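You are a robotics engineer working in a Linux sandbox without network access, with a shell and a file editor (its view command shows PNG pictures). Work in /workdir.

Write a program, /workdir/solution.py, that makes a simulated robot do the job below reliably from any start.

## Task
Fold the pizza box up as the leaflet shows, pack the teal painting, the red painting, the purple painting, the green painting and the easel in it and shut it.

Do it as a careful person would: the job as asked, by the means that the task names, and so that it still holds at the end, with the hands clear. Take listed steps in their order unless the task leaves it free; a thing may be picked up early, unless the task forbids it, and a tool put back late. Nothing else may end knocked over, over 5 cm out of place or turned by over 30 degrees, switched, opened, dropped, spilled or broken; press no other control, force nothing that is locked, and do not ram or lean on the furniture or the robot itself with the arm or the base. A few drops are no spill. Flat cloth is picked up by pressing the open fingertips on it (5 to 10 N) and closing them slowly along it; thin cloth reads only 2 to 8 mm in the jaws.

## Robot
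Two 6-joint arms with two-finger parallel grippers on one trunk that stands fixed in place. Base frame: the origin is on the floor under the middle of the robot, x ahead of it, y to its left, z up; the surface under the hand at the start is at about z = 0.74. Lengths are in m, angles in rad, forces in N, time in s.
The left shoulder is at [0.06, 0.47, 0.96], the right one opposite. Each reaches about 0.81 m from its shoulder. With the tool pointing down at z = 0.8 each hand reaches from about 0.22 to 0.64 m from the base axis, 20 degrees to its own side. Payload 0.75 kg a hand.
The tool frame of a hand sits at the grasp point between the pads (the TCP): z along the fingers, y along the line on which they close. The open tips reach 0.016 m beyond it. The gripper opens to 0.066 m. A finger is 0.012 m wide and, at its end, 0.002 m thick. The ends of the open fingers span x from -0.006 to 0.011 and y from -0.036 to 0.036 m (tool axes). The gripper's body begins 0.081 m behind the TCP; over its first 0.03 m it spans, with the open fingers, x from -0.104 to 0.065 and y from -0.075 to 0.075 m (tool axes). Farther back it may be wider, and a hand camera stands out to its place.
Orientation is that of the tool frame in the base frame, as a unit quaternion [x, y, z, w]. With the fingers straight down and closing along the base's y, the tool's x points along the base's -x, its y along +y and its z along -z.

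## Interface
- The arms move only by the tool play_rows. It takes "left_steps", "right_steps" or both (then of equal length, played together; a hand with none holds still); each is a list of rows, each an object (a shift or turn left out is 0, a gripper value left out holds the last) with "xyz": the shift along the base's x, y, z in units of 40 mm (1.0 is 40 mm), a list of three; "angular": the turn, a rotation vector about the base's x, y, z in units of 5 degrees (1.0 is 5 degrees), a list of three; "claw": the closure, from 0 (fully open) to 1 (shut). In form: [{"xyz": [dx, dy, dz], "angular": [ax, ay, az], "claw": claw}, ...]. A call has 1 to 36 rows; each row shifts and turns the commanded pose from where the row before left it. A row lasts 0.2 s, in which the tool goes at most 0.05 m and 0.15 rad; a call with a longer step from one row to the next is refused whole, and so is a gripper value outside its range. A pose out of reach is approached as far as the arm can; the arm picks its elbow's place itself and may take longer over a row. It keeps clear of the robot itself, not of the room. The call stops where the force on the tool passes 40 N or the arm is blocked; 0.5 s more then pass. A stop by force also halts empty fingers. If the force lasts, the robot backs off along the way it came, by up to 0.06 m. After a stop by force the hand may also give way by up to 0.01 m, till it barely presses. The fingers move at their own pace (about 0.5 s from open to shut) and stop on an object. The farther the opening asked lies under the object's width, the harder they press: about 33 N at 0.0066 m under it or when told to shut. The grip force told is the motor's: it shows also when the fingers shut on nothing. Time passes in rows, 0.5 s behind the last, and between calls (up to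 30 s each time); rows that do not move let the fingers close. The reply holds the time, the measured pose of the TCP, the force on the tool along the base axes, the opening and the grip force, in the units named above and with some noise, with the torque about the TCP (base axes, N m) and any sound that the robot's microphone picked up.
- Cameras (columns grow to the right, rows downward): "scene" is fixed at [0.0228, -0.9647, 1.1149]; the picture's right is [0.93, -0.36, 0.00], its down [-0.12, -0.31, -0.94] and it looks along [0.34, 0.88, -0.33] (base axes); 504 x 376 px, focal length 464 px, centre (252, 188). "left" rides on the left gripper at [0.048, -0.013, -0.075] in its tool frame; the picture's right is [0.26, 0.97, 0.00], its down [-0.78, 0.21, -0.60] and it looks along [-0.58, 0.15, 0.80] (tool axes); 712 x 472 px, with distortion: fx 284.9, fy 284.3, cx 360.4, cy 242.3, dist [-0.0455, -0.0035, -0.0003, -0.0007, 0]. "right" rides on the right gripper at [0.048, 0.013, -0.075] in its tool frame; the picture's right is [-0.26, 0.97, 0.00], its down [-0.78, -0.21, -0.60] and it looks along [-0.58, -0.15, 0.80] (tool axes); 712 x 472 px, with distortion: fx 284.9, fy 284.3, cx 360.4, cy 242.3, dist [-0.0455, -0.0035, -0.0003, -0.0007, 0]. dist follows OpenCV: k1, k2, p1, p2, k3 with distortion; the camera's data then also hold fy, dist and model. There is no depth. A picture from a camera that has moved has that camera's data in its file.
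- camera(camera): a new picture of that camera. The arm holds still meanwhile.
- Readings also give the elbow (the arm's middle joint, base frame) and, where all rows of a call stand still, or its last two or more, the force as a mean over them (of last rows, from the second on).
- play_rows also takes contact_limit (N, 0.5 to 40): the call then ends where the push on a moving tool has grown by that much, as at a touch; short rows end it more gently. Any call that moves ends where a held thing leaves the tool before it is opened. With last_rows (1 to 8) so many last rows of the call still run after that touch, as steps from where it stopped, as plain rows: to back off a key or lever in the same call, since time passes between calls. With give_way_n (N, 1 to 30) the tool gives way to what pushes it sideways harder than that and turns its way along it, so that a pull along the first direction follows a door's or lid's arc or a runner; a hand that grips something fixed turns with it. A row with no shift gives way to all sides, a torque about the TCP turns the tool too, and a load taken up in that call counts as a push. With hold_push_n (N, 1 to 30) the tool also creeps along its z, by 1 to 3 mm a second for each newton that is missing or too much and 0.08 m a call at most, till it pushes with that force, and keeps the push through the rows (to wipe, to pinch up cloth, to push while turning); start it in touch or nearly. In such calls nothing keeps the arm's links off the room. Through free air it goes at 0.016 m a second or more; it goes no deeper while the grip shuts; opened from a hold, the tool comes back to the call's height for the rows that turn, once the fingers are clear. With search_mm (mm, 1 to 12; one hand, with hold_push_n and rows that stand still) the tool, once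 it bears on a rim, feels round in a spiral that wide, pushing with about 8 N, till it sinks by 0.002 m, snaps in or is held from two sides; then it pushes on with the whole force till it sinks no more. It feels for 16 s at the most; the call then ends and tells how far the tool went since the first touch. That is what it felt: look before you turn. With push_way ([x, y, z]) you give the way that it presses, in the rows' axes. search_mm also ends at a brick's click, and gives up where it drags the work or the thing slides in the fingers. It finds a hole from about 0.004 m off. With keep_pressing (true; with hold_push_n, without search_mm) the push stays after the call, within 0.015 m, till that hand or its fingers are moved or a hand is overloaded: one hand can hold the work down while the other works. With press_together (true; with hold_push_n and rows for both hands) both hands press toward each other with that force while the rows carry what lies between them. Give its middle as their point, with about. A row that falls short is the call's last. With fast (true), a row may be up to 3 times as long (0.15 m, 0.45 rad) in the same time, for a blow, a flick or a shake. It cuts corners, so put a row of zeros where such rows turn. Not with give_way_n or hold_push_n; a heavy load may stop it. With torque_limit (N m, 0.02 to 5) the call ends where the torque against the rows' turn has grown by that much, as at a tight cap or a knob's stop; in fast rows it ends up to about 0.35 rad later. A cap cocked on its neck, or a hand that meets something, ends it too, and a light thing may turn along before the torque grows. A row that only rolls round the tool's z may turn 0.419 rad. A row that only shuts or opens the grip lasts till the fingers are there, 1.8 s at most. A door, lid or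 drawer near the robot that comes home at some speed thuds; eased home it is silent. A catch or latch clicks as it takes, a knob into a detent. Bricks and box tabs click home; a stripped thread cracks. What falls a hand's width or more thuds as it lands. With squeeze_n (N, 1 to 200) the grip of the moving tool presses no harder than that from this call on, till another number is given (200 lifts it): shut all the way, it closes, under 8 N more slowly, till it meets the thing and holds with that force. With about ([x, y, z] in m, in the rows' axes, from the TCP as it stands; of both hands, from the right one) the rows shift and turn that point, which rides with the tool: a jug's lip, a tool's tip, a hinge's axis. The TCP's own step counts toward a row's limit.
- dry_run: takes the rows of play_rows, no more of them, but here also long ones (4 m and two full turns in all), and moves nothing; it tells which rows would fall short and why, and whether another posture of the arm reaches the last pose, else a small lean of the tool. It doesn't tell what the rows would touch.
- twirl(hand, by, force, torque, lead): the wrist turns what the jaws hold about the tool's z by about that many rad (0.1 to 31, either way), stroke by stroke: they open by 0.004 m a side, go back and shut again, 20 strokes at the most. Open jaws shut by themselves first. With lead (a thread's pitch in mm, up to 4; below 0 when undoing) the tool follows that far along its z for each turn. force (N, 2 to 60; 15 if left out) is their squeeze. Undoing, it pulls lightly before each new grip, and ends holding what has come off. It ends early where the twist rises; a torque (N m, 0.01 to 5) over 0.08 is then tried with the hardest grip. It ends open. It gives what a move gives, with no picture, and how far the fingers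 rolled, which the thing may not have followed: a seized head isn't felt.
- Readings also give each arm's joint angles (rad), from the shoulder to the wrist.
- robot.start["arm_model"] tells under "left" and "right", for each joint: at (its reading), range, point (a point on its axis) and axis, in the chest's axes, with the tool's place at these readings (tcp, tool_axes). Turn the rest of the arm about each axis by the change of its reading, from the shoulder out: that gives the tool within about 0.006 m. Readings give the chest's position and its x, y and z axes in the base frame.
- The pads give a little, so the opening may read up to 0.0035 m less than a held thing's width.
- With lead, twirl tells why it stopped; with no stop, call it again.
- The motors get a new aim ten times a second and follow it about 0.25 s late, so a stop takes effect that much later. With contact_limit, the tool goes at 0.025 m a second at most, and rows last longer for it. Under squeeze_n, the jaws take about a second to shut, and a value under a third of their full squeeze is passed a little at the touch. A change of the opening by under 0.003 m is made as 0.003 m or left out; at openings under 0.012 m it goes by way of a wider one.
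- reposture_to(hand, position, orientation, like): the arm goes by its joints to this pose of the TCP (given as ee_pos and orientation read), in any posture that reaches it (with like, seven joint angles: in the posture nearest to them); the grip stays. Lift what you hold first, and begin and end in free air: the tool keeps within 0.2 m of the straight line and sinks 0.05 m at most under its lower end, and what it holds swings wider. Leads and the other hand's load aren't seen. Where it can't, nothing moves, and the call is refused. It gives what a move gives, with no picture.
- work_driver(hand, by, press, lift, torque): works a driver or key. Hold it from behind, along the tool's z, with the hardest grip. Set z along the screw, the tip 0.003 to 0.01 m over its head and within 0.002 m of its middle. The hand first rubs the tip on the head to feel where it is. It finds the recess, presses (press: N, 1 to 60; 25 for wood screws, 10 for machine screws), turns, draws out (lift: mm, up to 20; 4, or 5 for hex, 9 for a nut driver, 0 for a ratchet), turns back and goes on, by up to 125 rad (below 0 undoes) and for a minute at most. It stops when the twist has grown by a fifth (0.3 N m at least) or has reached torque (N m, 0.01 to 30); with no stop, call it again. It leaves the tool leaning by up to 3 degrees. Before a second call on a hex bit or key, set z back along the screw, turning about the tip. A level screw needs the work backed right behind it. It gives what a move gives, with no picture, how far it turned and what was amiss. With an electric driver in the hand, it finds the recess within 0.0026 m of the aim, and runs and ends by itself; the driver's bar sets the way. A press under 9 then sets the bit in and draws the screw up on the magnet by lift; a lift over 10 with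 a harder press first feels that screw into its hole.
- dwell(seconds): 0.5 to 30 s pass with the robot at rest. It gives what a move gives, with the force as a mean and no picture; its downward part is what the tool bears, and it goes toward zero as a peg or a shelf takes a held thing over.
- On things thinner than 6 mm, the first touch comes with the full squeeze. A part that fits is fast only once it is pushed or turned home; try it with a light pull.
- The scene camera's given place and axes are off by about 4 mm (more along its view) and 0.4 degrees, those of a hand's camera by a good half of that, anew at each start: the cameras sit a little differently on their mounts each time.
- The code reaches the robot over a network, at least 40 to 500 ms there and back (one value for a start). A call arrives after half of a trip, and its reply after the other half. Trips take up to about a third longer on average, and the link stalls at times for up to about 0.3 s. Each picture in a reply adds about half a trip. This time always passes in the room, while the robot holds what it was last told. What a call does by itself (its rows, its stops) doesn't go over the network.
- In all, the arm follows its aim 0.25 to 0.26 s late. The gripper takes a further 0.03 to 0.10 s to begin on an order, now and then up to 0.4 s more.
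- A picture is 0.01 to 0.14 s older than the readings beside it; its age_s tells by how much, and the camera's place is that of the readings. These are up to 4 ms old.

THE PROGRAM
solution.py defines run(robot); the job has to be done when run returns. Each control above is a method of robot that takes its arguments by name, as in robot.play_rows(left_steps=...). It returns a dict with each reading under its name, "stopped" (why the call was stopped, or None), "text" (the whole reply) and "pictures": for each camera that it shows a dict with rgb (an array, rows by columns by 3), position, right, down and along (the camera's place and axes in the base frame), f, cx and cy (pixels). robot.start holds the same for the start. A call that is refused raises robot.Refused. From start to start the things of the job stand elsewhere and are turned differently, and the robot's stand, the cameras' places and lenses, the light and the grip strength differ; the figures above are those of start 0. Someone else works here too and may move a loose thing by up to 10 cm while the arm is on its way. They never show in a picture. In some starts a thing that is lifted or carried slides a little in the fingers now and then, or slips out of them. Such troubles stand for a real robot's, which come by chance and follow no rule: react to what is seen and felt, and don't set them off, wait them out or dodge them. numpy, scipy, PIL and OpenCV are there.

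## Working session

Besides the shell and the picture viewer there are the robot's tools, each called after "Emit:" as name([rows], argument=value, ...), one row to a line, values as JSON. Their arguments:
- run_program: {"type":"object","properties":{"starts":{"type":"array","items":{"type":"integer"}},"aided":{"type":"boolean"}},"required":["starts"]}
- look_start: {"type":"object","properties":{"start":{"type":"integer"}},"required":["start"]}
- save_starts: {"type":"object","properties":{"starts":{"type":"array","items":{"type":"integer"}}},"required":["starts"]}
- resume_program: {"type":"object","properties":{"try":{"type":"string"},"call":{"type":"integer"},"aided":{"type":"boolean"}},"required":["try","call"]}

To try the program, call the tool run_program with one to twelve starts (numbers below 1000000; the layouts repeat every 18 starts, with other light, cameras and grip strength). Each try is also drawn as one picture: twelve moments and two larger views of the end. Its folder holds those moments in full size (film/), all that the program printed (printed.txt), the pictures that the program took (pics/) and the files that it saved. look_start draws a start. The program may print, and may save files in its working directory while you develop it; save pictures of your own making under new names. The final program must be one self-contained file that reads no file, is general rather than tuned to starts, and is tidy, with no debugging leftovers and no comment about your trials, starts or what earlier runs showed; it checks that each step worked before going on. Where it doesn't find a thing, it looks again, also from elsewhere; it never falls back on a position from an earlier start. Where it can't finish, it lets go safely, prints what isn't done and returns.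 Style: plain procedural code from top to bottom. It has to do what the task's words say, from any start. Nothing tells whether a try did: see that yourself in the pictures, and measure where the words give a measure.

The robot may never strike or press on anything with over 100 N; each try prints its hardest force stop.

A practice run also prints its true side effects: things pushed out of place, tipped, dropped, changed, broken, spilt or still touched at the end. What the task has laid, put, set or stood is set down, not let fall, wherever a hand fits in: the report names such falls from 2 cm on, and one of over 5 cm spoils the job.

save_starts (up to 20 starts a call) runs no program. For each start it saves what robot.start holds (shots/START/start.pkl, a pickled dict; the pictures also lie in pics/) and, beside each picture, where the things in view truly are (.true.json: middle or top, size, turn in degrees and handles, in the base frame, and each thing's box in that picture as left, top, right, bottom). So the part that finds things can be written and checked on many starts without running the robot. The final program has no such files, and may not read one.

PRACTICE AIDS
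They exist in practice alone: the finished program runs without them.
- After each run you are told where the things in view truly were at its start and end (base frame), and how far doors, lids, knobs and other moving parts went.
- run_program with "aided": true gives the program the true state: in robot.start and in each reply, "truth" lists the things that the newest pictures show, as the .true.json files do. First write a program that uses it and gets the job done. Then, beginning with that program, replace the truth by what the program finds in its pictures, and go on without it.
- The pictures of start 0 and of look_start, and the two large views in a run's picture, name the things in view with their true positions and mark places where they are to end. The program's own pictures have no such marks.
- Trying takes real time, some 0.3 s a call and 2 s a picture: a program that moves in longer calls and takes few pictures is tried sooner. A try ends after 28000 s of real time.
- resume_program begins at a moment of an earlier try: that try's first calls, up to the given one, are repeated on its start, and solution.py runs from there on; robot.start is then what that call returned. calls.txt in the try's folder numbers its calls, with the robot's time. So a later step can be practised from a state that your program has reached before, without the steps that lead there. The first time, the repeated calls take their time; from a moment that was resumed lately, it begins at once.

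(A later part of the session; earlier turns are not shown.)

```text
CHECKPOINT packed call 955 t 2260 346 -183 y-1 t0 | be84,84 w95,93,61 L31,14
CHECKPOINT end call 992 t 2365 348 -178 y-1 t0 | be90,90 w95,92,85 L88,95

start 44: the program ran to its end; ended at 2437 s after 909 calls; force stops 0; side effects: none; picture: runs/095_start44/film.png
truly, at the start (base frame, m): pizza box middle [0.44, -0.277, 0.741], turned -165.0 degrees; teal painting middle [0.624, 0.206, 0.757], turned 135.0 degrees; pizza box inside top [0.44, -0.279, 0.743], turned -165.0 degrees; red painting middle [0.56, 0.27, 0.757], turned 136.0 degrees; purple painting middle [0.556, 0.139, 0.757], turned 133.0 degrees; green painting middle [0.493, 0.203, 0.757], turned 137.0 degrees; easel middle [0.457, 0.104, 0.758], turned 135.0 degrees; pizza box right front ear middle [0.293, -0.195, 0.741], turned to -0.0 degrees (shut 90.0, open 0.0); pizza box wall top middle [0.403, -0.139, 0.741], turned to -0.0 degrees (shut 90.0, open 0.0); pizza box inner wall middle [0.396, -0.113, 0.741], turned to 0.0 degrees (shut 90.0, open 0.0); pizza box front wall middle [0.41, -0.165, 0.741], turned to -0.0 degrees (shut 90.0, open 0.0); pizza box right side middle [0.323, -0.308, 0.741], turned to 0.0 degrees (shut 90.0, open 0.0); pizza box left front ear middle [0.526, -0.133, 0.741], turned to -0.0 degrees (shut 90.0, open 0.0); pizza box left side middle [0.556, -0.246, 0.741], turned to 0.0 degrees (shut 90.0, open 0.0); pizza box right back ear middle [0.353, -0.42, 0.741], turned to 0.0 degrees (shut 90.0, open 0.0); pizza box back wall middle [0.47, -0.389, 0.741], turned to -0.0 degrees (shut 90.0, open 0.0)
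truly, at the end (base frame, m): pizza box middle [0.355, -0.174, 0.741], turned 179.0 degrees; teal painting middle [0.412, -0.208, 0.751], turned 88.0 degrees; pizza box inside top [0.355, -0.175, 0.743], turned 179.0 degrees; red painting middle [0.353, -0.207, 0.751], turned 88.0 degrees; green painting middle [0.307, -0.14, 0.751], turned 89.0 degrees; easel middle [0.377, -0.142, 0.752], turned 91.0 degrees; pizza box back wall middle [0.353, -0.266, 0.766], turned to 87.5 degrees (shut 90.0, open 0.0); pizza box right back ear middle [0.283, -0.261, 0.766], turned to 89.5 degrees (shut 90.0, open 0.0); pizza box left back ear middle [0.423, -0.264, 0.766], turned to 89.5 degrees (shut 90.0, open 0.0); pizza box lid middle [0.355, -0.181, 0.786], turned to 94.6 degrees (shut 90.0, open 0.0); pizza box right lid wing middle [0.264, -0.176, 0.767], turned to 93.1 degrees (shut 90.0, open 0.0); pizza box right side middle [0.258, -0.172, 0.766], turned to 89.6 degrees (shut 90.0, open 0.0); pizza box left lid wing middle [0.445, -0.18, 0.767], turned to 94.2 degrees (shut 90.0, open 0.0); pizza box left side middle [0.451, -0.176, 0.766], turned to 89.6 degrees (shut 90.0, open 0.0); pizza box wall top middle [0.357, -0.085, 0.79], turned to 90.4 degrees (shut 90.0, open 0.0); pizza box lid flap middle [0.357, -0.094, 0.763], turned to 85.0 degrees (shut 90.0, open 0.0)
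truly, parts that move: pizza box right front ear turns from 90 (shut) to 0 (open) degrees: -0 at the start, -22.5 to 144.9 on the way, 89.6 at the end; pizza box wall top turns from 90 (shut) to 0 (open) degrees: -0 at the start, -0.2 to 97.9 on the way, 90.4 at the end; pizza box inner wall turns from 90 (shut) to 0 (open) degrees: 0 at the start, 0 to 109.3 on the way, 88.8 at the end; pizza box front wall turns from 90 (shut) to 0 (open) degrees: -0 at the start, -2.5 to 91.4 on the way, 89.4 at the end; pizza box right side turns from 90 (shut) to 0 (open) degrees: 0 at the start, 0 to 146 on the way, 89.6 at the end; pizza box left front ear turns from 90 (shut) to 0 (open) degrees: -0 at the start, -27.9 to 144.6 on the way, 89.6 at the end; pizza box left side turns from 90 (shut) to 0 (open) degrees: 0 at the start, 0 to 146.4 on the way, 89.6 at the end; pizza box right back ear turns from 90 (shut) to 0 (open) degrees: 0 at the start, -22.8 to 145.7 on the way, 89.5 at the end
CHECKPOINT back call 676 t 1909 353 -182 y0 t0 | be84,84 w95,94,47 L32,13
CHECKPOINT packed call 871 t 2322 353 -182 y0 t0 | be84,84 w95,94,47 L32,13
CHECKPOINT end call 909 t 2436 355 -174 y-1 t0 | be90,90 w94,93,85 L88,95

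start 27: the program ran to its end; ended at 2070 s after 856 calls; force stops 0; side effects: none; picture: runs/095_start27/film.png
truly, at the start (base frame, m): pizza box middle [0.356, -0.223, 0.741], turned 175.0 degrees; teal painting middle [0.452, 0.268, 0.757], turned -92.0 degrees; pizza box inside top [0.356, -0.225, 0.743], turned 175.0 degrees; red painting middle [0.448, 0.178, 0.757], turned -91.0 degrees; purple painting middle [0.547, 0.264, 0.757], turned -94.0 degrees; green painting middle [0.543, 0.174, 0.757], turned -90.0 degrees; easel middle [0.64, 0.216, 0.758], turned -92.0 degrees; pizza box wall top middle [0.369, -0.081, 0.741], turned to -0.0 degrees (shut 90.0, open 0.0); pizza box inner wall middle [0.372, -0.054, 0.741], turned to 0.0 degrees (shut 90.0, open 0.0); pizza box front wall middle [0.367, -0.108, 0.741], turned to -0.0 degrees (shut 90.0, open 0.0); pizza box right front ear middle [0.247, -0.095, 0.741], turned to -0.0 degrees (shut 90.0, open 0.0); pizza box left front ear middle [0.487, -0.118, 0.741], turned to -0.0 degrees (shut 90.0, open 0.0); mini painting board middle [0.545, 0.219, 0.744], turned -92.0 degrees; pizza box right side middle [0.236, -0.212, 0.741], turned to 0.0 degrees (shut 90.0, open 0.0); pizza box left side middle [0.476, -0.235, 0.741], turned to 0.0 degrees (shut 90.0, open 0.0); pizza box back wall middle [0.345, -0.339, 0.741], turned to -0.0 degrees (shut 90.0, open 0.0)
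truly, at the end (base frame, m): pizza box inside top [0.35, -0.181, 0.743], turned 180.0 degrees; easel middle [0.382, -0.146, 0.752], turned -90.0 degrees; pizza box back wall middle [0.349, -0.272, 0.766], turned to 87.5 degrees (shut 90.0, open 0.0); pizza box right back ear middle [0.279, -0.268, 0.766], turned to 89.4 degrees (shut 90.0, open 0.0); pizza box lid middle [0.35, -0.187, 0.786], turned to 94.6 degrees (shut 90.0, open 0.0); pizza box right side middle [0.253, -0.179, 0.766], turned to 89.7 degrees (shut 90.0, open 0.0); pizza box left lid wing middle [0.44, -0.185, 0.767], turned to 96.2 degrees (shut 90.0, open 0.0); pizza box left side middle [0.446, -0.18, 0.766], turned to 89.7 degrees (shut 90.0, open 0.0); mini painting board middle [0.545, 0.219, 0.744], turned -92.0 degrees; pizza box wall top middle [0.35, -0.091, 0.789], turned to 94.1 degrees (shut 90.0, open 0.0); pizza box lid flap middle [0.35, -0.1, 0.763], turned to 85.0 degrees (shut 90.0, open 0.0); pizza box inner wall middle [0.35, -0.095, 0.765], turned to 85.1 degrees (shut 90.0, open 0.0); pizza box front wall middle [0.35, -0.088, 0.766], turned to 89.4 degrees (shut 90.0, open 0.0)
truly, parts that move: pizza box wall top turns from 90 (shut) to 0 (open) degrees: -0 at the start, -0.1 to 94.7 on the way, 94.1 at the end; pizza box inner wall turns from 90 (shut) to 0 (open) degrees: 0 at the start, 0 to 110.1 on the way, 85.1 at the end; pizza box front wall turns from 90 (shut) to 0 (open) degrees: -0 at the start, -1.7 to 93 on the way, 89.4 at the end; pizza box right front ear turns from 90 (shut) to 0 (open) degrees: -0 at the start, -15.4 to 145 on the way, 89.6 at the end; pizza box left front ear turns from 90 (shut) to 0 (open) degrees: -0 at the start, -23.4 to 145.1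 on the way, 89.6 at the end; pizza box right side turns from 90 (shut) to 0 (open) degrees: 0 at the start, 0 to 143.3 on the way, 89.7 at the end; pizza box left side turns from 90 (shut) to 0 (open) degrees: 0 at the start, 0 to 144.6 on the way, 89.7 at the end; pizza box back wall turns from 90 (shut) to 0 (open) degrees: -0 at the start, -0.5 to 90.5 on the way, 87.5 at the end
CHECKPOINT back call 637 t 1611 349 -183 y0 t0 | s90,90 fe90,90 be85,85 F89,94,85 w97,94,45 L34,7
CHECKPOINT packed call 819 t 1967 349 -183 y0 t0 | s90,90 fe90,90 be85,85 F89,94,85 w97,94,45 L34,7
CHECKPOINT end call 856 t 2070 350 -180 y0 t0 | s90,90 fe90,90 be89,89 F89,94,85 w96,94,85 L88,95

start 46: the program ran to its end; ended at 2190 s after 830 calls; force stops 0; side effects: none; picture: runs/095_start46/film.png
truly, at the start (base frame, m): pizza box middle [0.386, -0.319, 0.741], turned -161.0 degrees; teal painting middle [0.355, 0.043, 0.757], turned 7.0 degrees; pizza box inside top [0.386, -0.321, 0.743], turned -161.0 degrees; red painting middle [0.444, 0.055, 0.757], turned 8.0 degrees; purple painting middle [0.343, 0.137, 0.757], turned 6.0 degrees; green painting middle [0.432, 0.149, 0.757], turned 9.0 degrees; easel middle [0.375, 0.237, 0.758], turned 7.0 degrees; pizza box wall top middle [0.338, -0.184, 0.741], turned to -0.0 degrees (shut 90.0, open 0.0); pizza box front wall middle [0.347, -0.21, 0.741], turned to -0.0 degrees (shut 90.0, open 0.0); pizza box inner wall middle [0.329, -0.159, 0.741], turned to 0.0 degrees (shut 90.0, open 0.0); pizza box left front ear middle [0.46, -0.168, 0.741], turned to -0.0 degrees (shut 90.0, open 0.0); pizza box left side middle [0.5, -0.279, 0.741], turned to 0.0 degrees (shut 90.0, open 0.0); pizza box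 right front ear middle [0.233, -0.248, 0.741], turned to -0.0 degrees (shut 90.0, open 0.0); mini painting board middle [0.387, 0.143, 0.744], turned 7.0 degrees; pizza box right side middle [0.272, -0.359, 0.741], turned to 0.0 degrees (shut 90.0, open 0.0); pizza box back wall middle [0.424, -0.428, 0.741], turned to -0.0 degrees (shut 90.0, open 0.0)
truly, at the end (base frame, m): pizza box inside top [0.346, -0.182, 0.743], turned 178.0 degrees; easel middle [0.38, -0.148, 0.752], turned -91.0 degrees; pizza box back wall middle [0.344, -0.273, 0.766], turned to 87.5 degrees (shut 90.0, open 0.0); pizza box right back ear middle [0.274, -0.267, 0.766], turned to 89.4 degrees (shut 90.0, open 0.0); pizza box lid middle [0.346, -0.187, 0.786], turned to 94.7 degrees (shut 90.0, open 0.0); pizza box right side middle [0.25, -0.177, 0.766], turned to 89.7 degrees (shut 90.0, open 0.0); pizza box left lid wing middle [0.438, -0.187, 0.767], turned to 90.2 degrees (shut 90.0, open 0.0); pizza box left side middle [0.443, -0.183, 0.766], turned to 89.7 degrees (shut 90.0, open 0.0); mini painting board middle [0.387, 0.143, 0.744], turned 7.0 degrees; pizza box wall top middle [0.349, -0.092, 0.789], turned to 93.9 degrees (shut 90.0, open 0.0); pizza box lid flap middle [0.349, -0.1, 0.763], turned to 85.0 degrees (shut 90.0, open 0.0); pizza box inner wall middle [0.349, -0.095, 0.765], turned to 85.3 degrees (shut 90.0, open 0.0); pizza box front wall middle [0.349, -0.088, 0.766], turned to 89.4 degrees (shut 90.0, open 0.0)
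truly, parts that move: pizza box wall top turns from 90 (shut) to 0 (open) degrees: -0 at the start, -0.1 to 94.2 on the way, 93.9 at the end; pizza box front wall turns from 90 (shut) to 0 (open) degrees: -0 at the start, -1.8 to 92.5 on the way, 89.4 at the end; pizza box inner wall turns from 90 (shut) to 0 (open) degrees: 0 at the start, 0 to 110.3 on the way, 85.3 at the end; pizza box left front ear turns from 90 (shut) to 0 (open) degrees: -0 at the start, -37.7 to 136.7 on the way, 89.6 at the end; pizza box left side turns from 90 (shut) to 0 (open) degrees: 0 at the start, 0 to 151.2 on the way, 89.7 at the end; pizza box right front ear turns from 90 (shut) to 0 (open) degrees: -0 at the start, -21.9 to 146.3 on the way, 89.6 at the end; pizza box right side turns from 90 (shut) to 0 (open) degrees: 0 at the start, 0 to 144.1 on the way, 89.7 at the end; pizza box back wall turns from 90 (shut) to 0 (open) degrees: -0 at the start, -0.9 to 90.5 on the way, 87.5 at the end
CHECKPOINT back call 624 t 1723 345 -185 y-2 t0 | s90,90 fe90,90 be85,85 F89,94,85 w91,94,45 L36,6
CHECKPOINT packed call 793 t 2077 345 -185 y-2 t0 | s90,90 fe90,90 be85,85 F89,94,85 w91,94,45 L36,6
CHECKPOINT end call 830 t 2190 346 -180 y-2 t0 | s90,90 fe90,90 be89,89 F89,94,85 w90,93,85 L88,95

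start 30: the program ran to its end; ended at 1767 s after 667 calls; force stops 0; side effects: none; picture: runs/095_start30/film.png
truly, at the start (base frame, m): pizza box middle [0.324, -0.139, 0.741], turned -152.0 degrees; teal painting middle [0.312, 0.22, 0.757], turned -14.0 degrees; pizza box inside top [0.325, -0.14, 0.743], turned -152.0 degrees; red painting middle [0.4, 0.198, 0.757], turned -13.0 degrees; purple painting middle [0.336, 0.312, 0.757], turned -15.0 degrees; green painting middle [0.423, 0.291, 0.757], turned -12.0 degrees; easel middle [0.402, 0.394, 0.758], turned -14.0 degrees; mini painting board middle [0.379, 0.302, 0.744], turned -14.0 degrees; pizza box left front ear middle [0.374, 0.022, 0.741], turned to -0.0 degrees (shut 90.0, open 0.0); pizza box front wall middle [0.269, -0.037, 0.741], turned to -0.0 degrees (shut 90.0, open 0.0); pizza box left side middle [0.43, -0.082, 0.741], turned to 0.0 degrees (shut 90.0, open 0.0); pizza box wall top middle [0.256, -0.013, 0.741], turned to -0.0 degrees (shut 90.0, open 0.0); pizza box inner wall middle [0.243, 0.011, 0.741], turned to 0.0 degrees (shut 90.0, open 0.0); pizza box left back ear middle [0.485, -0.183, 0.741], turned to 0.0 degrees (shut 90.0, open 0.0); pizza box back wall middle [0.379, -0.241, 0.741], turned to -0.0 degrees (shut 90.0, open 0.0); pizza box right front ear middle [0.162, -0.093, 0.741], turned to -0.0 degrees (shut 90.0, open 0.0)
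truly, at the end (base frame, m): pizza box middle [0.38, -0.177, 0.742], turned -177.0 degrees; teal painting middle [0.312, 0.22, 0.757], turned -14.0 degrees; pizza box inside top [0.38, -0.179, 0.743], turned -177.0 degrees; red painting middle [0.4, 0.198, 0.757], turned -13.0 degrees; purple painting middle [0.336, 0.312, 0.757], turned -15.0 degrees; green painting middle [0.423, 0.291, 0.757], turned -12.0 degrees; easel middle [0.402, 0.394, 0.758], turned -14.0 degrees; pizza box right lid wing middle [0.281, -0.412, 0.742], turned to 0.4 degrees (shut 90.0, open 0.0); pizza box lid middle [0.392, -0.403, 0.741], turned to 0.0 degrees (shut 90.0, open 0.0); pizza box right back ear middle [0.315, -0.272, 0.766], turned to 82.3 degrees (shut 90.0, open 0.0); pizza box back wall middle [0.386, -0.293, 0.742], turned to -0.0 degrees (shut 90.0, open 0.0); pizza box lid flap middle [0.397, -0.509, 0.742], turned to 0.1 degrees (shut 90.0, open 0.0); pizza box left lid wing middle [0.481, -0.401, 0.76], turned to 99.7 degrees (shut 90.0, open 0.0); pizza box right side middle [0.283, -0.182, 0.766], turned to 89.3 degrees (shut 90.0, open 0.0); pizza box left back ear middle [0.455, -0.265, 0.766], turned to 83.0 degrees (shut 90.0, open 0.0); mini painting board middle [0.379, 0.302, 0.744], turned -14.0 degrees
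truly, parts that move: pizza box left front ear turns from 90 (shut) to 0 (open) degrees: -0 at the start, -23.9 to 145.1 on the way, 89.6 at the end; pizza box front wall turns from 90 (shut) to 0 (open) degrees: -0 at the start, -2 to 90.9 on the way, 89.4 at the end; pizza box left side turns from 90 (shut) to 0 (open) degrees: 0 at the start, 0 to 144.9 on the way, 89.2 at the end; pizza box wall top turns from 90 (shut) to 0 (open) degrees: -0 at the start, -0.1 to 97.7 on the way, 90.4 at the end; pizza box inner wall turns from 90 (shut) to 0 (open) degrees: 0 at the start, 0 to 110.3 on the way, 88.8 at the end; pizza box left back ear turns from 90 (shut) to 0 (open) degrees: 0 at the start, -23.9 to 145.2 on the way, 83 at the end; pizza box back wall turns from 90 (shut) to 0 (open) degrees: -0 at the start, -0.4 to 0.4 on the way, -0 at the end; pizza box right front ear turns from 90 (shut) to 0 (open) degrees: -0 at the start, -64 to 145.2 on the way, 89.6 at the end
FAILED the near wing could not be folded up

start 49: the program ran to its end; ended at 2439 s after 910 calls; force stops 1, the hardest at 40 N; side effects: none; picture: runs/095_start49/film.png
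truly, at the start (base frame, m): pizza box middle [0.336, -0.337, 0.741], turned 172.0 degrees; teal painting middle [0.479, 0.173, 0.757], turned 176.0 degrees; pizza box inside top [0.336, -0.339, 0.743], turned 172.0 degrees; red painting middle [0.389, 0.18, 0.757], turned 176.0 degrees; purple painting middle [0.471, 0.079, 0.757], turned 174.0 degrees; green painting middle [0.382, 0.085, 0.757], turned 178.0 degrees; easel middle [0.419, -0.013, 0.758], turned 176.0 degrees; mini painting board middle [0.426, 0.082, 0.744], turned 176.0 degrees; pizza box front wall middle [0.353, -0.223, 0.741], turned to -0.0 degrees (shut 90.0, open 0.0); pizza box wall top middle [0.358, -0.196, 0.741], turned to -0.0 degrees (shut 90.0, open 0.0); pizza box inner wall middle [0.362, -0.169, 0.741], turned to 0.0 degrees (shut 90.0, open 0.0); pizza box right front ear middle [0.235, -0.203, 0.741], turned to -0.0 degrees (shut 90.0, open 0.0); pizza box left front ear middle [0.473, -0.239, 0.741], turned to -0.0 degrees (shut 90.0, open 0.0); pizza box right side middle [0.217, -0.319, 0.741], turned to 0.0 degrees (shut 90.0, open 0.0); pizza box left side middle [0.456, -0.355, 0.741], turned to 0.0 degrees (shut 90.0, open 0.0); box leaflet middle [0.617, -0.317, 0.873], turned -87.0 degrees
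truly, at the end (base frame, m): pizza box inside top [0.347, -0.174, 0.743], turned -178.0 degrees; purple painting middle [0.29, -0.208, 0.751], turned 92.0 degrees; green painting middle [0.298, -0.14, 0.751], turned 93.0 degrees; easel middle [0.381, -0.137, 0.752], turned 93.0 degrees; pizza box back wall middle [0.35, -0.265, 0.766], turned to 87.5 degrees (shut 90.0, open 0.0); pizza box right back ear middle [0.281, -0.263, 0.766], turned to 89.4 degrees (shut 90.0, open 0.0); pizza box lid middle [0.347, -0.179, 0.788], turned to 93.8 degrees (shut 90.0, open 0.0); pizza box right lid wing middle [0.257, -0.179, 0.769], turned to 95.4 degrees (shut 90.0, open 0.0); pizza box right side middle [0.25, -0.175, 0.766], turned to 89.6 degrees (shut 90.0, open 0.0); box leaflet middle [0.621, -0.317, 0.873], turned -86.0 degrees; pizza box left lid wing middle [0.437, -0.173, 0.769], turned to 95.5 degrees (shut 90.0, open 0.0); pizza box left side middle [0.444, -0.169, 0.766], turned to 89.6 degrees (shut 90.0, open 0.0); pizza box wall top middle [0.344, -0.084, 0.789], turned to 91.0 degrees (shut 90.0, open 0.0); pizza box lid flap middle [0.344, -0.092, 0.766], turned to 85.9 degrees (shut 90.0, open 0.0); pizza box inner wall middle [0.344, -0.087, 0.766], turned to 88.2 degrees (shut 90.0, open 0.0); pizza box front wall middle [0.344, -0.08, 0.766], turned to 89.4 degrees (shut 90.0, open 0.0)
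truly, parts that move: pizza box front wall turns from 90 (shut) to 0 (open) degrees: -0 at the start, -1.1 to 90.7 on the way, 89.4 at the end; pizza box wall top turns from 90 (shut) to 0 (open) degrees: -0 at the start, -0.1 to 97.8 on the way, 91 at the end; pizza box inner wall turns from 90 (shut) to 0 (open) degrees: 0 at the start, 0 to 110.3 on the way, 88.2 at the end; pizza box right front ear turns from 90 (shut) to 0 (open) degrees: -0 at the start, -62.3 to 144.7 on the way, 89.6 at the end; pizza box left front ear turns from 90 (shut) to 0 (open) degrees: -0 at the start, -63.2 to 144.4 on the way, 89.6 at the end; pizza box right side turns from 90 (shut) to 0 (open) degrees: 0 at the start, 0 to 155.6 on the way, 89.6 at the end; pizza box left side turns from 90 (shut) to 0 (open) degrees: 0 at the start, 0 to 156.1 on the way, 89.6 at the end; pizza box back wall turns from 90 (shut) to 0 (open) degrees: -0 at the start, -0.3 to 90.5 on the way, 87.5 at the end
CHECKPOINT back call 708 t 2002 347 -184 y1 t0 | be84,84 w96,96,59 L31,14
CHECKPOINT packed call 872 t 2326 347 -183 y1 t0 | be84,84 w96,96,59 L30,14
CHECKPOINT end call 910 t 2439 347 -172 y2 t0 | be89,89 w96,95,86 L88,94

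start 50: the program ran to its end; ended at 2942 s after 1277 calls; force stops 2, the hardest at 40 N; side effects: none; picture: runs/095_start50/film.png
truly, at the start (base frame, m): pizza box middle [0.431, -0.329, 0.741], turned 152.0 degrees; teal painting middle [0.49, 0.216, 0.757], turned -110.0 degrees; pizza box inside top [0.43, -0.33, 0.743], turned 152.0 degrees; red painting middle [0.458, 0.131, 0.757], turned -110.0 degrees; purple painting middle [0.579, 0.182, 0.757], turned -112.0 degrees; green painting middle [0.547, 0.098, 0.757], turned -108.0 degrees; easel middle [0.652, 0.107, 0.758], turned -110.0 degrees; mini painting board middle [0.563, 0.14, 0.744], turned -110.0 degrees; pizza box right front ear middle [0.378, -0.169, 0.741], turned to -0.0 degrees (shut 90.0, open 0.0); pizza box right side middle [0.324, -0.273, 0.741], turned to 0.0 degrees (shut 90.0, open 0.0); pizza box front wall middle [0.484, -0.226, 0.741], turned to -0.0 degrees (shut 90.0, open 0.0); pizza box wall top middle [0.497, -0.202, 0.741], turned to -0.0 degrees (shut 90.0, open 0.0); pizza box inner wall middle [0.51, -0.178, 0.741], turned to 0.0 degrees (shut 90.0, open 0.0); pizza box right back ear middle [0.271, -0.375, 0.741], turned to 0.0 degrees (shut 90.0, open 0.0); pizza box back wall middle [0.377, -0.431, 0.741], turned to -0.0 degrees (shut 90.0, open 0.0); pizza box left front ear middle [0.592, -0.28, 0.741], turned to -0.0 degrees (shut 90.0, open 0.0)
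truly, at the end (base frame, m): pizza box middle [0.339, -0.186, 0.741], turned -180.0 degrees; teal painting middle [0.395, -0.22, 0.751], turned -179.0 degrees; pizza box inside top [0.339, -0.188, 0.743], turned -180.0 degrees; red painting middle [0.337, -0.223, 0.751], turned 179.0 degrees; purple painting middle [0.281, -0.223, 0.751], turned -180.0 degrees; green painting middle [0.291, -0.157, 0.751], turned -180.0 degrees; easel middle [0.298, -0.003, 0.749], turned -180.0 degrees; pizza box lid flap middle [0.34, -0.455, 0.894], turned to 51.1 degrees (shut 90.0, open 0.0); pizza box right lid wing middle [0.25, -0.377, 0.839], turned to 95.6 degrees (shut 90.0, open 0.0); pizza box lid middle [0.34, -0.385, 0.823], turned to -0.3 degrees (shut 90.0, open 0.0); pizza box left lid wing middle [0.43, -0.376, 0.839], turned to 96.5 degrees (shut 90.0, open 0.0); pizza box wall top middle [0.339, -0.098, 0.789], turned to 91.6 degrees (shut 90.0, open 0.0); pizza box front wall middle [0.339, -0.095, 0.766], turned to 89.4 degrees (shut 90.0, open 0.0); pizza box inner wall middle [0.339, -0.102, 0.766], turned to 87.6 degrees (shut 90.0, open 0.0); pizza box back wall middle [0.339, -0.297, 0.756], turned to 37.2 degrees (shut 90.0, open 0.0); pizza box right back ear middle [0.269, -0.277, 0.766], turned to 84.9 degrees (shut 90.0, open 0.0)
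truly, parts that move: pizza box right front ear turns from 90 (shut) to 0 (open) degrees: -0 at the start, -21.5 to 146.1 on the way, 89.6 at the end; pizza box right side turns from 90 (shut) to 0 (open) degrees: 0 at the start, 0 to 143.9 on the way, 89.3 at the end; pizza box front wall turns from 90 (shut) to 0 (open) degrees: -0 at the start, -3.7 to 92.2 on the way, 89.4 at the end; pizza box wall top turns from 90 (shut) to 0 (open) degrees: -0 at the start, -0.1 to 98.1 on the way, 91.6 at the end; pizza box inner wall turns from 90 (shut) to 0 (open) degrees: 0 at the start, 0 to 108.4 on the way, 87.6 at the end; pizza box right back ear turns from 90 (shut) to 0 (open) degrees: 0 at the start, -21.5 to 145.3 on the way, 84.9 at the end; pizza box back wall turns from 90 (shut) to 0 (open) degrees: -0 at the start, -0.1 to 59.2 on the way, 37.2 at the end; pizza box left front ear turns from 90 (shut) to 0 (open) degrees: -0 at the start, -24.3 to 144.9 on the way, 89.6 at the end
CHECKPOINT back call 634 t 1557 339 -186 y0 t0 | be85,85 w96,96,51 L37,-0
FAILED not packed: the easel

start 33: the program ran to its end; ended at 1762 s after 717 calls; force stops 0; side effects: mini red on the floor; mini red was dropped, not set down; red painting was let fall 70 cm into its place; picture: runs/095_start33/film.png
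truly, at the start (base frame, m): pizza box middle [0.469, -0.201, 0.741], turned 164.0 degrees; teal painting middle [0.504, 0.084, 0.757], turned 8.0 degrees; pizza box inside top [0.469, -0.202, 0.743], turned 164.0 degrees; red painting middle [0.593, 0.097, 0.757], turned 9.0 degrees; purple painting middle [0.49, 0.179, 0.757], turned 7.0 degrees; green painting middle [0.58, 0.191, 0.757], turned 10.0 degrees; easel middle [0.521, 0.279, 0.758], turned 8.0 degrees; pizza box right side middle [0.353, -0.167, 0.741], turned to 0.0 degrees (shut 90.0, open 0.0); pizza box right front ear middle [0.386, -0.054, 0.741], turned to -0.0 degrees (shut 90.0, open 0.0); pizza box right back ear middle [0.322, -0.278, 0.741], turned to 0.0 degrees (shut 90.0, open 0.0); mini painting board middle [0.535, 0.185, 0.744], turned 8.0 degrees; pizza box front wall middle [0.501, -0.089, 0.741], turned to -0.0 degrees (shut 90.0, open 0.0); pizza box wall top middle [0.508, -0.063, 0.741], turned to -0.0 degrees (shut 90.0, open 0.0); pizza box inner wall middle [0.516, -0.037, 0.741], turned to 0.0 degrees (shut 90.0, open 0.0); pizza box back wall middle [0.437, -0.312, 0.741], turned to -0.0 degrees (shut 90.0, open 0.0); pizza box right lid wing middle [0.299, -0.391, 0.741], turned to 0.0 degrees (shut 90.0, open 0.0)
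truly, at the end (base frame, m): pizza box middle [0.349, -0.179, 0.741], turned -179.0 degrees; teal painting middle [0.407, -0.212, 0.751], turned -88.0 degrees; pizza box inside top [0.349, -0.181, 0.743], turned -179.0 degrees; red painting middle [0.2, 0.012, 0.025], turned -21.0 degrees; purple painting middle [0.49, 0.179, 0.757], turned 7.0 degrees; green painting middle [0.58, 0.191, 0.757], turned 10.0 degrees; easel middle [0.521, 0.279, 0.758], turned 8.0 degrees; pizza box lid flap middle [0.355, -0.442, 0.901], turned to 48.7 degrees (shut 90.0, open 0.0); pizza box right lid wing middle [0.262, -0.369, 0.841], turned to 94.2 degrees (shut 90.0, open 0.0); pizza box lid middle [0.353, -0.376, 0.825], turned to 6.4 degrees (shut 90.0, open 0.0); pizza box left lid wing middle [0.443, -0.364, 0.841], turned to 95.5 degrees (shut 90.0, open 0.0); pizza box right back ear middle [0.281, -0.271, 0.766], turned to 84.8 degrees (shut 90.0, open 0.0); pizza box back wall middle [0.351, -0.291, 0.755], turned to 34.2 degrees (shut 90.0, open 0.0); pizza box left back ear middle [0.42, -0.268, 0.766], turned to 84.8 degrees (shut 90.0, open 0.0); pizza box right side middle [0.252, -0.181, 0.766], turned to 89.6 degrees (shut 90.0, open 0.0); pizza box left side middle [0.445, -0.177, 0.766], turned to 89.6 degrees (shut 90.0, open 0.0)
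truly, parts that move: pizza box right side turns from 90 (shut) to 0 (open) degrees: 0 at the start, 0 to 155.8 on the way, 89.6 at the end; pizza box right front ear turns from 90 (shut) to 0 (open) degrees: -0 at the start, -55.1 to 145 on the way, 89.6 at the end; pizza box right back ear turns from 90 (shut) to 0 (open) degrees: 0 at the start, -55.1 to 144.4 on the way, 84.8 at the end; pizza box front wall turns from 90 (shut) to 0 (open) degrees: -0 at the start, -1.4 to 91.5 on the way, 89.4 at the end; pizza box wall top turns from 90 (shut) to 0 (open) degrees: -0 at the start, -0.1 to 98.3 on the way, 93.7 at the end; pizza box inner wall turns from 90 (shut) to 0 (open) degrees: 0 at the start, 0 to 109.6 on the way, 85.5 at the end; pizza box back wall turns from 90 (shut) to 0 (open) degrees: -0 at the start, -0.8 to 55.5 on the way, 34.2 at the end; pizza box right lid wing turns from 90 (shut) to 0 (open) degrees: 0 at the start, 0 to 162 on the way, 94.2 at the end
CHECKPOINT back call 631 t 1590 349 -179 y1 t0 | s90,90 fe90,90 be85,85 F89,94,86 w96,94,49 L34,6
FAILED not found: the red painting

start 35: the program ran to its end; ended at 2589 s after 1062 calls; force stops 1, the hardest at 40 N; side effects: none; picture: runs/095_start35/film.png
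truly, at the start (base frame, m): pizza box middle [0.393, -0.223, 0.741], turned 146.0 degrees; teal painting middle [0.323, 0.263, 0.757], turned -88.0 degrees; pizza box inside top [0.392, -0.224, 0.743], turned 146.0 degrees; red painting middle [0.325, 0.173, 0.757], turned -88.0 degrees; purple painting middle [0.418, 0.266, 0.757], turned -90.0 degrees; green painting middle [0.42, 0.176, 0.757], turned -86.0 degrees; easel middle [0.514, 0.224, 0.758], turned -88.0 degrees; pizza box right front ear middle [0.358, -0.058, 0.741], turned to -0.0 degrees (shut 90.0, open 0.0); pizza box right side middle [0.293, -0.156, 0.741], turned to 0.0 degrees (shut 90.0, open 0.0); pizza box front wall middle [0.457, -0.126, 0.741], turned to -0.0 degrees (shut 90.0, open 0.0); pizza box wall top middle [0.472, -0.104, 0.741], turned to -0.0 degrees (shut 90.0, open 0.0); pizza box inner wall middle [0.487, -0.081, 0.741], turned to 0.0 degrees (shut 90.0, open 0.0); mini painting board middle [0.419, 0.221, 0.744], turned -88.0 degrees; pizza box right back ear middle [0.229, -0.252, 0.741], turned to 0.0 degrees (shut 90.0, open 0.0); pizza box left front ear middle [0.558, -0.192, 0.741], turned to -0.0 degrees (shut 90.0, open 0.0); pizza box back wall middle [0.329, -0.319, 0.741], turned to -0.0 degrees (shut 90.0, open 0.0)
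truly, at the end (base frame, m): pizza box middle [0.341, -0.181, 0.741], turned -179.0 degrees; teal painting middle [0.331, -0.213, 0.751], turned -92.0 degrees; pizza box inside top [0.341, -0.183, 0.743], turned -179.0 degrees; red painting middle [0.335, -0.214, 0.767], turned -91.0 degrees; purple painting middle [0.282, -0.218, 0.759], turned 178.0 degrees; green painting middle [0.288, -0.151, 0.751], turned -90.0 degrees; easel middle [0.299, 0.006, 0.749], turned -161.0 degrees; pizza box lid flap middle [0.344, -0.437, 0.9], turned to 66.6 degrees (shut 90.0, open 0.0); pizza box right lid wing middle [0.253, -0.369, 0.841], turned to 97.6 degrees (shut 90.0, open 0.0); pizza box lid middle [0.343, -0.378, 0.825], turned to 7.2 degrees (shut 90.0, open 0.0); pizza box left lid wing middle [0.433, -0.367, 0.841], turned to 96.2 degrees (shut 90.0, open 0.0); pizza box wall top middle [0.34, -0.093, 0.789], turned to 92.3 degrees (shut 90.0, open 0.0); pizza box front wall middle [0.34, -0.089, 0.766], turned to 89.4 degrees (shut 90.0, open 0.0); pizza box inner wall middle [0.34, -0.096, 0.766], turned to 86.9 degrees (shut 90.0, open 0.0); pizza box back wall middle [0.342, -0.293, 0.755], turned to 33.7 degrees (shut 90.0, open 0.0); pizza box right back ear middle [0.272, -0.273, 0.766], turned to 84.4 degrees (shut 90.0, open 0.0)
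truly, parts that move: pizza box right front ear turns from 90 (shut) to 0 (open) degrees: -0 at the start, -12.8 to 145.8 on the way, 89.6 at the end; pizza box right side turns from 90 (shut) to 0 (open) degrees: 0 at the start, 0 to 140.6 on the way, 89.4 at the end; pizza box front wall turns from 90 (shut) to 0 (open) degrees: -0 at the start, -2.5 to 91.7 on the way, 89.4 at the end; pizza box wall top turns from 90 (shut) to 0 (open) degrees: -0 at the start, -0 to 94.5 on the way, 92.3 at the end; pizza box inner wall turns from 90 (shut) to 0 (open) degrees: 0 at the start, 0 to 110.1 on the way, 86.9 at the end; pizza box right back ear turns from 90 (shut) to 0 (open) degrees: 0 at the start, -12.8 to 144.9 on the way, 84.4 at the end; pizza box left front ear turns from 90 (shut) to 0 (open) degrees: -0 at the start, -46.6 to 143.3 on the way, 89.6 at the end; pizza box back wall turns from 90 (shut) to 0 (open) degrees: -0 at the start, -0.5 to 33.8 on the way, 33.7 at the end
CHECKPOINT back call 615 t 1574 341 -181 y1 t0 | be84,84 w96,98,67 L34,7
FAILED not packed: the teal painting, the easel

start 52: the program ran to its end; ended at 2328 s after 818 calls; force stops 0; side effects: none; picture: runs/095_start52/film.png
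truly, at the start (base frame, m): pizza box middle [0.383, -0.211, 0.741], turned -171.0 degrees; teal painting middle [0.462, 0.14, 0.757], turned -74.0 degrees; pizza box inside top [0.384, -0.213, 0.743], turned -171.0 degrees; red painting middle [0.487, 0.054, 0.757], turned -73.0 degrees; purple painting middle [0.553, 0.167, 0.757], turned -75.0 degrees; green painting middle [0.579, 0.081, 0.757], turned -72.0 degrees; easel middle [0.657, 0.151, 0.758], turned -74.0 degrees; pizza box front wall middle [0.366, -0.097, 0.741], turned to -0.0 degrees (shut 90.0, open 0.0); pizza box wall top middle [0.362, -0.07, 0.741], turned to -0.0 degrees (shut 90.0, open 0.0); pizza box inner wall middle [0.358, -0.043, 0.741], turned to 0.0 degrees (shut 90.0, open 0.0); pizza box right front ear middle [0.246, -0.114, 0.741], turned to -0.0 degrees (shut 90.0, open 0.0); pizza box right side middle [0.264, -0.23, 0.741], turned to 0.0 degrees (shut 90.0, open 0.0); pizza box left front ear middle [0.485, -0.077, 0.741], turned to -0.0 degrees (shut 90.0, open 0.0); pizza box left side middle [0.503, -0.193, 0.741], turned to 0.0 degrees (shut 90.0, open 0.0); pizza box back wall middle [0.401, -0.326, 0.741], turned to -0.0 degrees (shut 90.0, open 0.0); pizza box right back ear middle [0.282, -0.344, 0.741], turned to 0.0 degrees (shut 90.0, open 0.0)
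truly, at the end (base frame, m): pizza box inside top [0.354, -0.182, 0.743], turned -179.0 degrees; easel middle [0.387, -0.147, 0.752], turned -88.0 degrees; pizza box back wall middle [0.356, -0.273, 0.766], turned to 87.5 degrees (shut 90.0, open 0.0); pizza box lid middle [0.354, -0.187, 0.786], turned to 94.7 degrees (shut 90.0, open 0.0); pizza box right lid wing middle [0.263, -0.186, 0.767], turned to 92.7 degrees (shut 90.0, open 0.0); pizza box right side middle [0.258, -0.182, 0.766], turned to 89.6 degrees (shut 90.0, open 0.0); pizza box left lid wing middle [0.446, -0.184, 0.767], turned to 90.6 degrees (shut 90.0, open 0.0); pizza box left side middle [0.451, -0.179, 0.766], turned to 89.6 degrees (shut 90.0, open 0.0); pizza box wall top middle [0.353, -0.092, 0.789], turned to 92.8 degrees (shut 90.0, open 0.0); pizza box lid flap middle [0.353, -0.1, 0.763], turned to 85.0 degrees (shut 90.0, open 0.0); pizza box inner wall middle [0.353, -0.096, 0.766], turned to 86.3 degrees (shut 90.0, open 0.0); pizza box front wall middle [0.353, -0.089, 0.766], turned to 89.4 degrees (shut 90.0, open 0.0); box leaflet middle [0.709, -0.308, 0.873], turned -92.0 degrees
truly, parts that move: pizza box front wall turns from 90 (shut) to 0 (open) degrees: -0 at the start, -0.6 to 90.7 on the way, 89.4 at the end; pizza box wall top turns from 90 (shut) to 0 (open) degrees: -0 at the start, -0.1 to 98 on the way, 92.8 at the end; pizza box inner wall turns from 90 (shut) to 0 (open) degrees: 0 at the start, 0 to 110.2 on the way, 86.3 at the end; pizza box right front ear turns from 90 (shut) to 0 (open) degrees: -0 at the start, -61.7 to 144.7 on the way, 89.6 at the end; pizza box right side turns from 90 (shut) to 0 (open) degrees: 0 at the start, 0 to 155.1 on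 the way, 89.6 at the end; pizza box left front ear turns from 90 (shut) to 0 (open) degrees: -0 at the start, -44.5 to 144.8 on the way, 89.6 at the end; pizza box left side turns from 90 (shut) to 0 (open) degrees: 0 at the start, 0 to 151.7 on the way, 89.6 at the end; pizza box back wall turns from 90 (shut) to 0 (open) degrees: -0 at the start, -0.6 to 90.5 on the way, 87.5 at the end
CHECKPOINT back call 592 t 1769 353 -183 y1 t0 | be86,85 w91,94,44 L39,-0
CHECKPOINT packed call 782 t 2204 353 -183 y1 t0 | be86,85 w91,94,44 L39,-0
CHECKPOINT end call 818 t 2327 354 -180 y1 t0 | be90,90 w91,93,85 L88,95
```

```bash
cd /workdir && echo "== 22" && sed -n '/CHECKPOINT packed/,$p' runs/095_start22/dev.txt | cut -c1-200; echo "== 33"; sed -n '/CHECKPOINT back/,$p' runs/095_start33/dev.txt | cut -c1-170
```

```text
== 22
CHECKPOINT packed call 822 t 1933 347 -184 y0 t0 | be84,84 w94,95,44 L35,8
824 overview 350 -187 y0 err [1.1 0.3 0. ] n232 s0.86 d0.5 b 33/35 l 12/8 f 43/44
left (-1, 0) 0.3060224751424281
831 anchor [0 84 50.9][0 84 50.9] op0 gf19 F[0 -1 15] 347 -184 y0 t0 | be84,84 w94,95,44 L35,8
push (-1, 0) 0.4189201486739814
841 ready b90 a150 f44 rho22 gap12.5 c [ 84.6 144. ] e [ 99.5 125.7] B [-95.7  33.9] FL [6.7 1. ] FR [-1.5  2.9] box [-1.4  1.7] t 0
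842 155/47 b90 a155 f49 rho18 gap0.9 c [ 84.2 117. ] e [104.3 105.5] B [-95.2  33.4] FL [-0.7  4.4] FR [0.  2.9] box [-1.4  1.5] t 0
843 158/82 b87 a160 f75 rho17 gap0.5 c [81.  95.7] e [92.9 75.5] B [-96.7  34.3] FL [13.5  4.4] FR [-4.7 -3.4] box [0.1 2.8] t 0
844 160/96 b86 a164 f66 rho5 gap0.5 c [76.7 95.2] e [98.2 66.1] B [-97.4  34.2] FL [11.3  5.7] FR [-8.4 -2.7] box [5.2 0.3] t 0
845 162/102 b86 a167 f66 rho5 gap0.5 c [79.4 85.2] e [99.1 55.3] B [-97.2  34.1] FL [23.5  4.9] FR [-10.   -1.6] box [10.1 -3.7] t 0
846 167/102 b87 a171 f63 rho4 gap0.9 c [82.2 73.6] e [101.3  42.7] B [-96.9  33.9] FL [13.1  6.8] FR [-13.4  -0.7] box [17.7 -8.9] t 0
847 172/101 b90 a177 f33 rho-43 gap-24.1 c [34.6 60.1] e [117.9  37.6] B [-95.9  35.3] FL [5.4 3.5] FR [-1.3 -1.8] box [15.2  4.5] t 0
848 173/100 b90 a178 f27 rho-44 gap-19.9 c [34.7 58.4] e [119.9  40.1] B [-124.2   35.8] FL [-9.   2.8] FR [-0.7 -2.5] box [11.9 35.4] t 0
849 held b91 a178 f25 rho-45 gap-18.7 c [35.1 58.1] e [120.4  40.7] B [-132.1   29.7] FL [-6.7  3.3] FR [-4.7  7.1] box [12.2 36.2] t 0
850 let go b91 a178 f24 rho-32 gap6.2 c [56.4 75.1] e [120.7  41.2] B [-133.3   33.5] FL [-9.9 -5.8] FR [-8.5 18.5] box [13.  37.7] t 0
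852 pressed b90 a179 f-1 rho-54 gap1.9 c [28.1 53.9] e [122.8  53.7] B [-134.1   33.1] FL [ 7.3 20.6] FR [-8.4 17.3] box [13.2 34.3] t 0
855 off b81 a142 f9 rho-12 gap4.9 c [ 25.3 155.7] e [ 74.4 175.2] B [-163.7  114.9] FL [-5.9 -4.5] FR [ 1.1 -5.3] box [13.5 34.7] t 0
858 overview 365 -146 y-11 err [ 0.5  0.6 -0.1] n262 s0.88 d0.6 b 50/52 l 58/55 f 71/15
860 locate 370 -138 y-13 err [ 6.   8.7 -1.7] n44 s0.86 d9.6 
862 overview 365 -148 y-11 err [ 0.7 -1.2 -0.1] n205 s0.65 d0.5 
864 overview 365 -149 y-11 err [ 0.6 -1.6 -0. ] n354 s0.63 d0.3 
  STOP 867 stopped in row 3 (right hand): the force on the tool passed its limit at 44 N (the reading
870 locate 366 -150 y-15 err [ 4.1 -0.1 -1.7] n38 s0.69 d11.5 
872 overview 360 -162 y-13 err [ -1.7 -12.6  -0.3] n179 s0.56 d0.5 
874 overview 362 -155 y-13 err [ 0.2 -5.4 -0.2] n193 s0.35 d0.4 
876 overview 362 -155 y-13 err [ 0.1 -5.6 -0.1] n219 s0.31 d0.5 
878 overview 363 -150 y-13 err [ 1.3 -0.3 -0.2] n354 s0.40 d0.4 
FAILED the box was not found
== 33
CHECKPOINT back call 631 t 1590 349 -179 y1 t0 | s90,90 fe90,90 be85,85 F89,94,86 w96,94,49 L34,6
636 found teal  [508.7  78.2 749. ] y8 s0.90 box [166.6 256.2] err [ 2.  -0.8  0. ] y0 tilt 0
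636 found red p [598.8  90.3 749. ] y5 s0.69 box [257. 266.] err [ 3. -1.  0.] y-4 tilt 0
636 found purpl [496.  173.5 749. ] y7 s0.92 box [156.3 351.8] err [ 2.5 -0.6  0. ] y0 tilt 0
636 found green [586.  185.5 749. ] y10 s0.95 box [246.6 361.5] err [2.4 0.1 0. ] y0 tilt 0
636 found easel [529. 273. 749.] y8 s0.78 box [191.8 450.4] err [ 3.8 -0.9  0. ] y0 tilt 0
-- teal painting left (90, 0) [305.   5. 740.] -160.0
638 seen teal  [507.2  79.7 749. ] y7 s0.91 box [165.2 257.7] err [0.5 0.7 0. ] y-1 tilt 0
640 seen teal  [507.2  79.  749. ] y7 s0.90 box [165.1 257. ] err [ 0.5 -0.   0. ] y-1 tilt 0
646 grip left tip [506.   79.8 750.5] op 49.1 F [-5.   4.3  2. ] t 1619
650 down left tip [305.7   5.8 745.7] op 49.1 F [-1.   2.2  3.2] t 1632
-- teal painting right (90, 0) [ 406.5 -215.6  743. ] -88.55084085218073
656 seen teal  [305.7   5.  740. ] y-159 s0.96 box [-38.2 188.1] err [-0.4  0.4  0. ] y-1 tilt 0
658 seen teal  [305.7   5.  740. ] y-158 s0.96 box [-38.2 188.1] err [-0.4  0.4  0. ] y0 tilt 0
663 grip right tip [306.5   5.9 746.5] op 49.5 F [-3.6 -7.6  3.8] t 1656
666 down right tip [ 405.6 -216.1  749.6] op 49.5 F [-0.2 -1.1  6.7] t 1666
671 locate 349 -183 y1 err [-0.7  0.   0.5] n121 s0.90 d0.6 
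672 seen teal  [ 408.8 -217.8  743. ] y-90 s0.93 box [ 59.4 -36.6] err [ 1.3 -1.6  0. ] y-2 tilt 0
-- red painting left (0, 33) [305.   5. 740.] -90.0
675 seen red p [595.8  90.3 749. ] y10 s0.59 box [253.7 267. ] err [-0. -1.  0.] y1 tilt 0
677 seen red p [538.  109.8 749. ] y13 s0.52 box [196.4 287.9] err [-2. -1.  0.] y1 tilt 0
-- red painting left (90, 0) [305.   5. 740.] -160.0
680 seen red p [540.3 109.8 749. ] y13 s0.90 box [198.7 287.8] err [ 0.3 -1.   0. ] y1 tilt 0
682 seen red p [540.3 109.8 749. ] y14 s0.89 box [198.7 287.8] err [ 0.3 -1.   0. ] y2 tilt 0
688 grip left tip [540.8 111.3 752.6] op 49.5 F [-3.5  2.8  4.5] t 1700
692 down left tip [304.9   6.1 745.8] op 49.5 F [-1.4  2.7  3.2] t 1713
  TXT 693 heard: thud
-- red painting right (90, 0) [ 349.3 -217.6  743. ] -88.63376268694935
not seen red painting 0.004616756750754133
FAILED not found: the red painting
```

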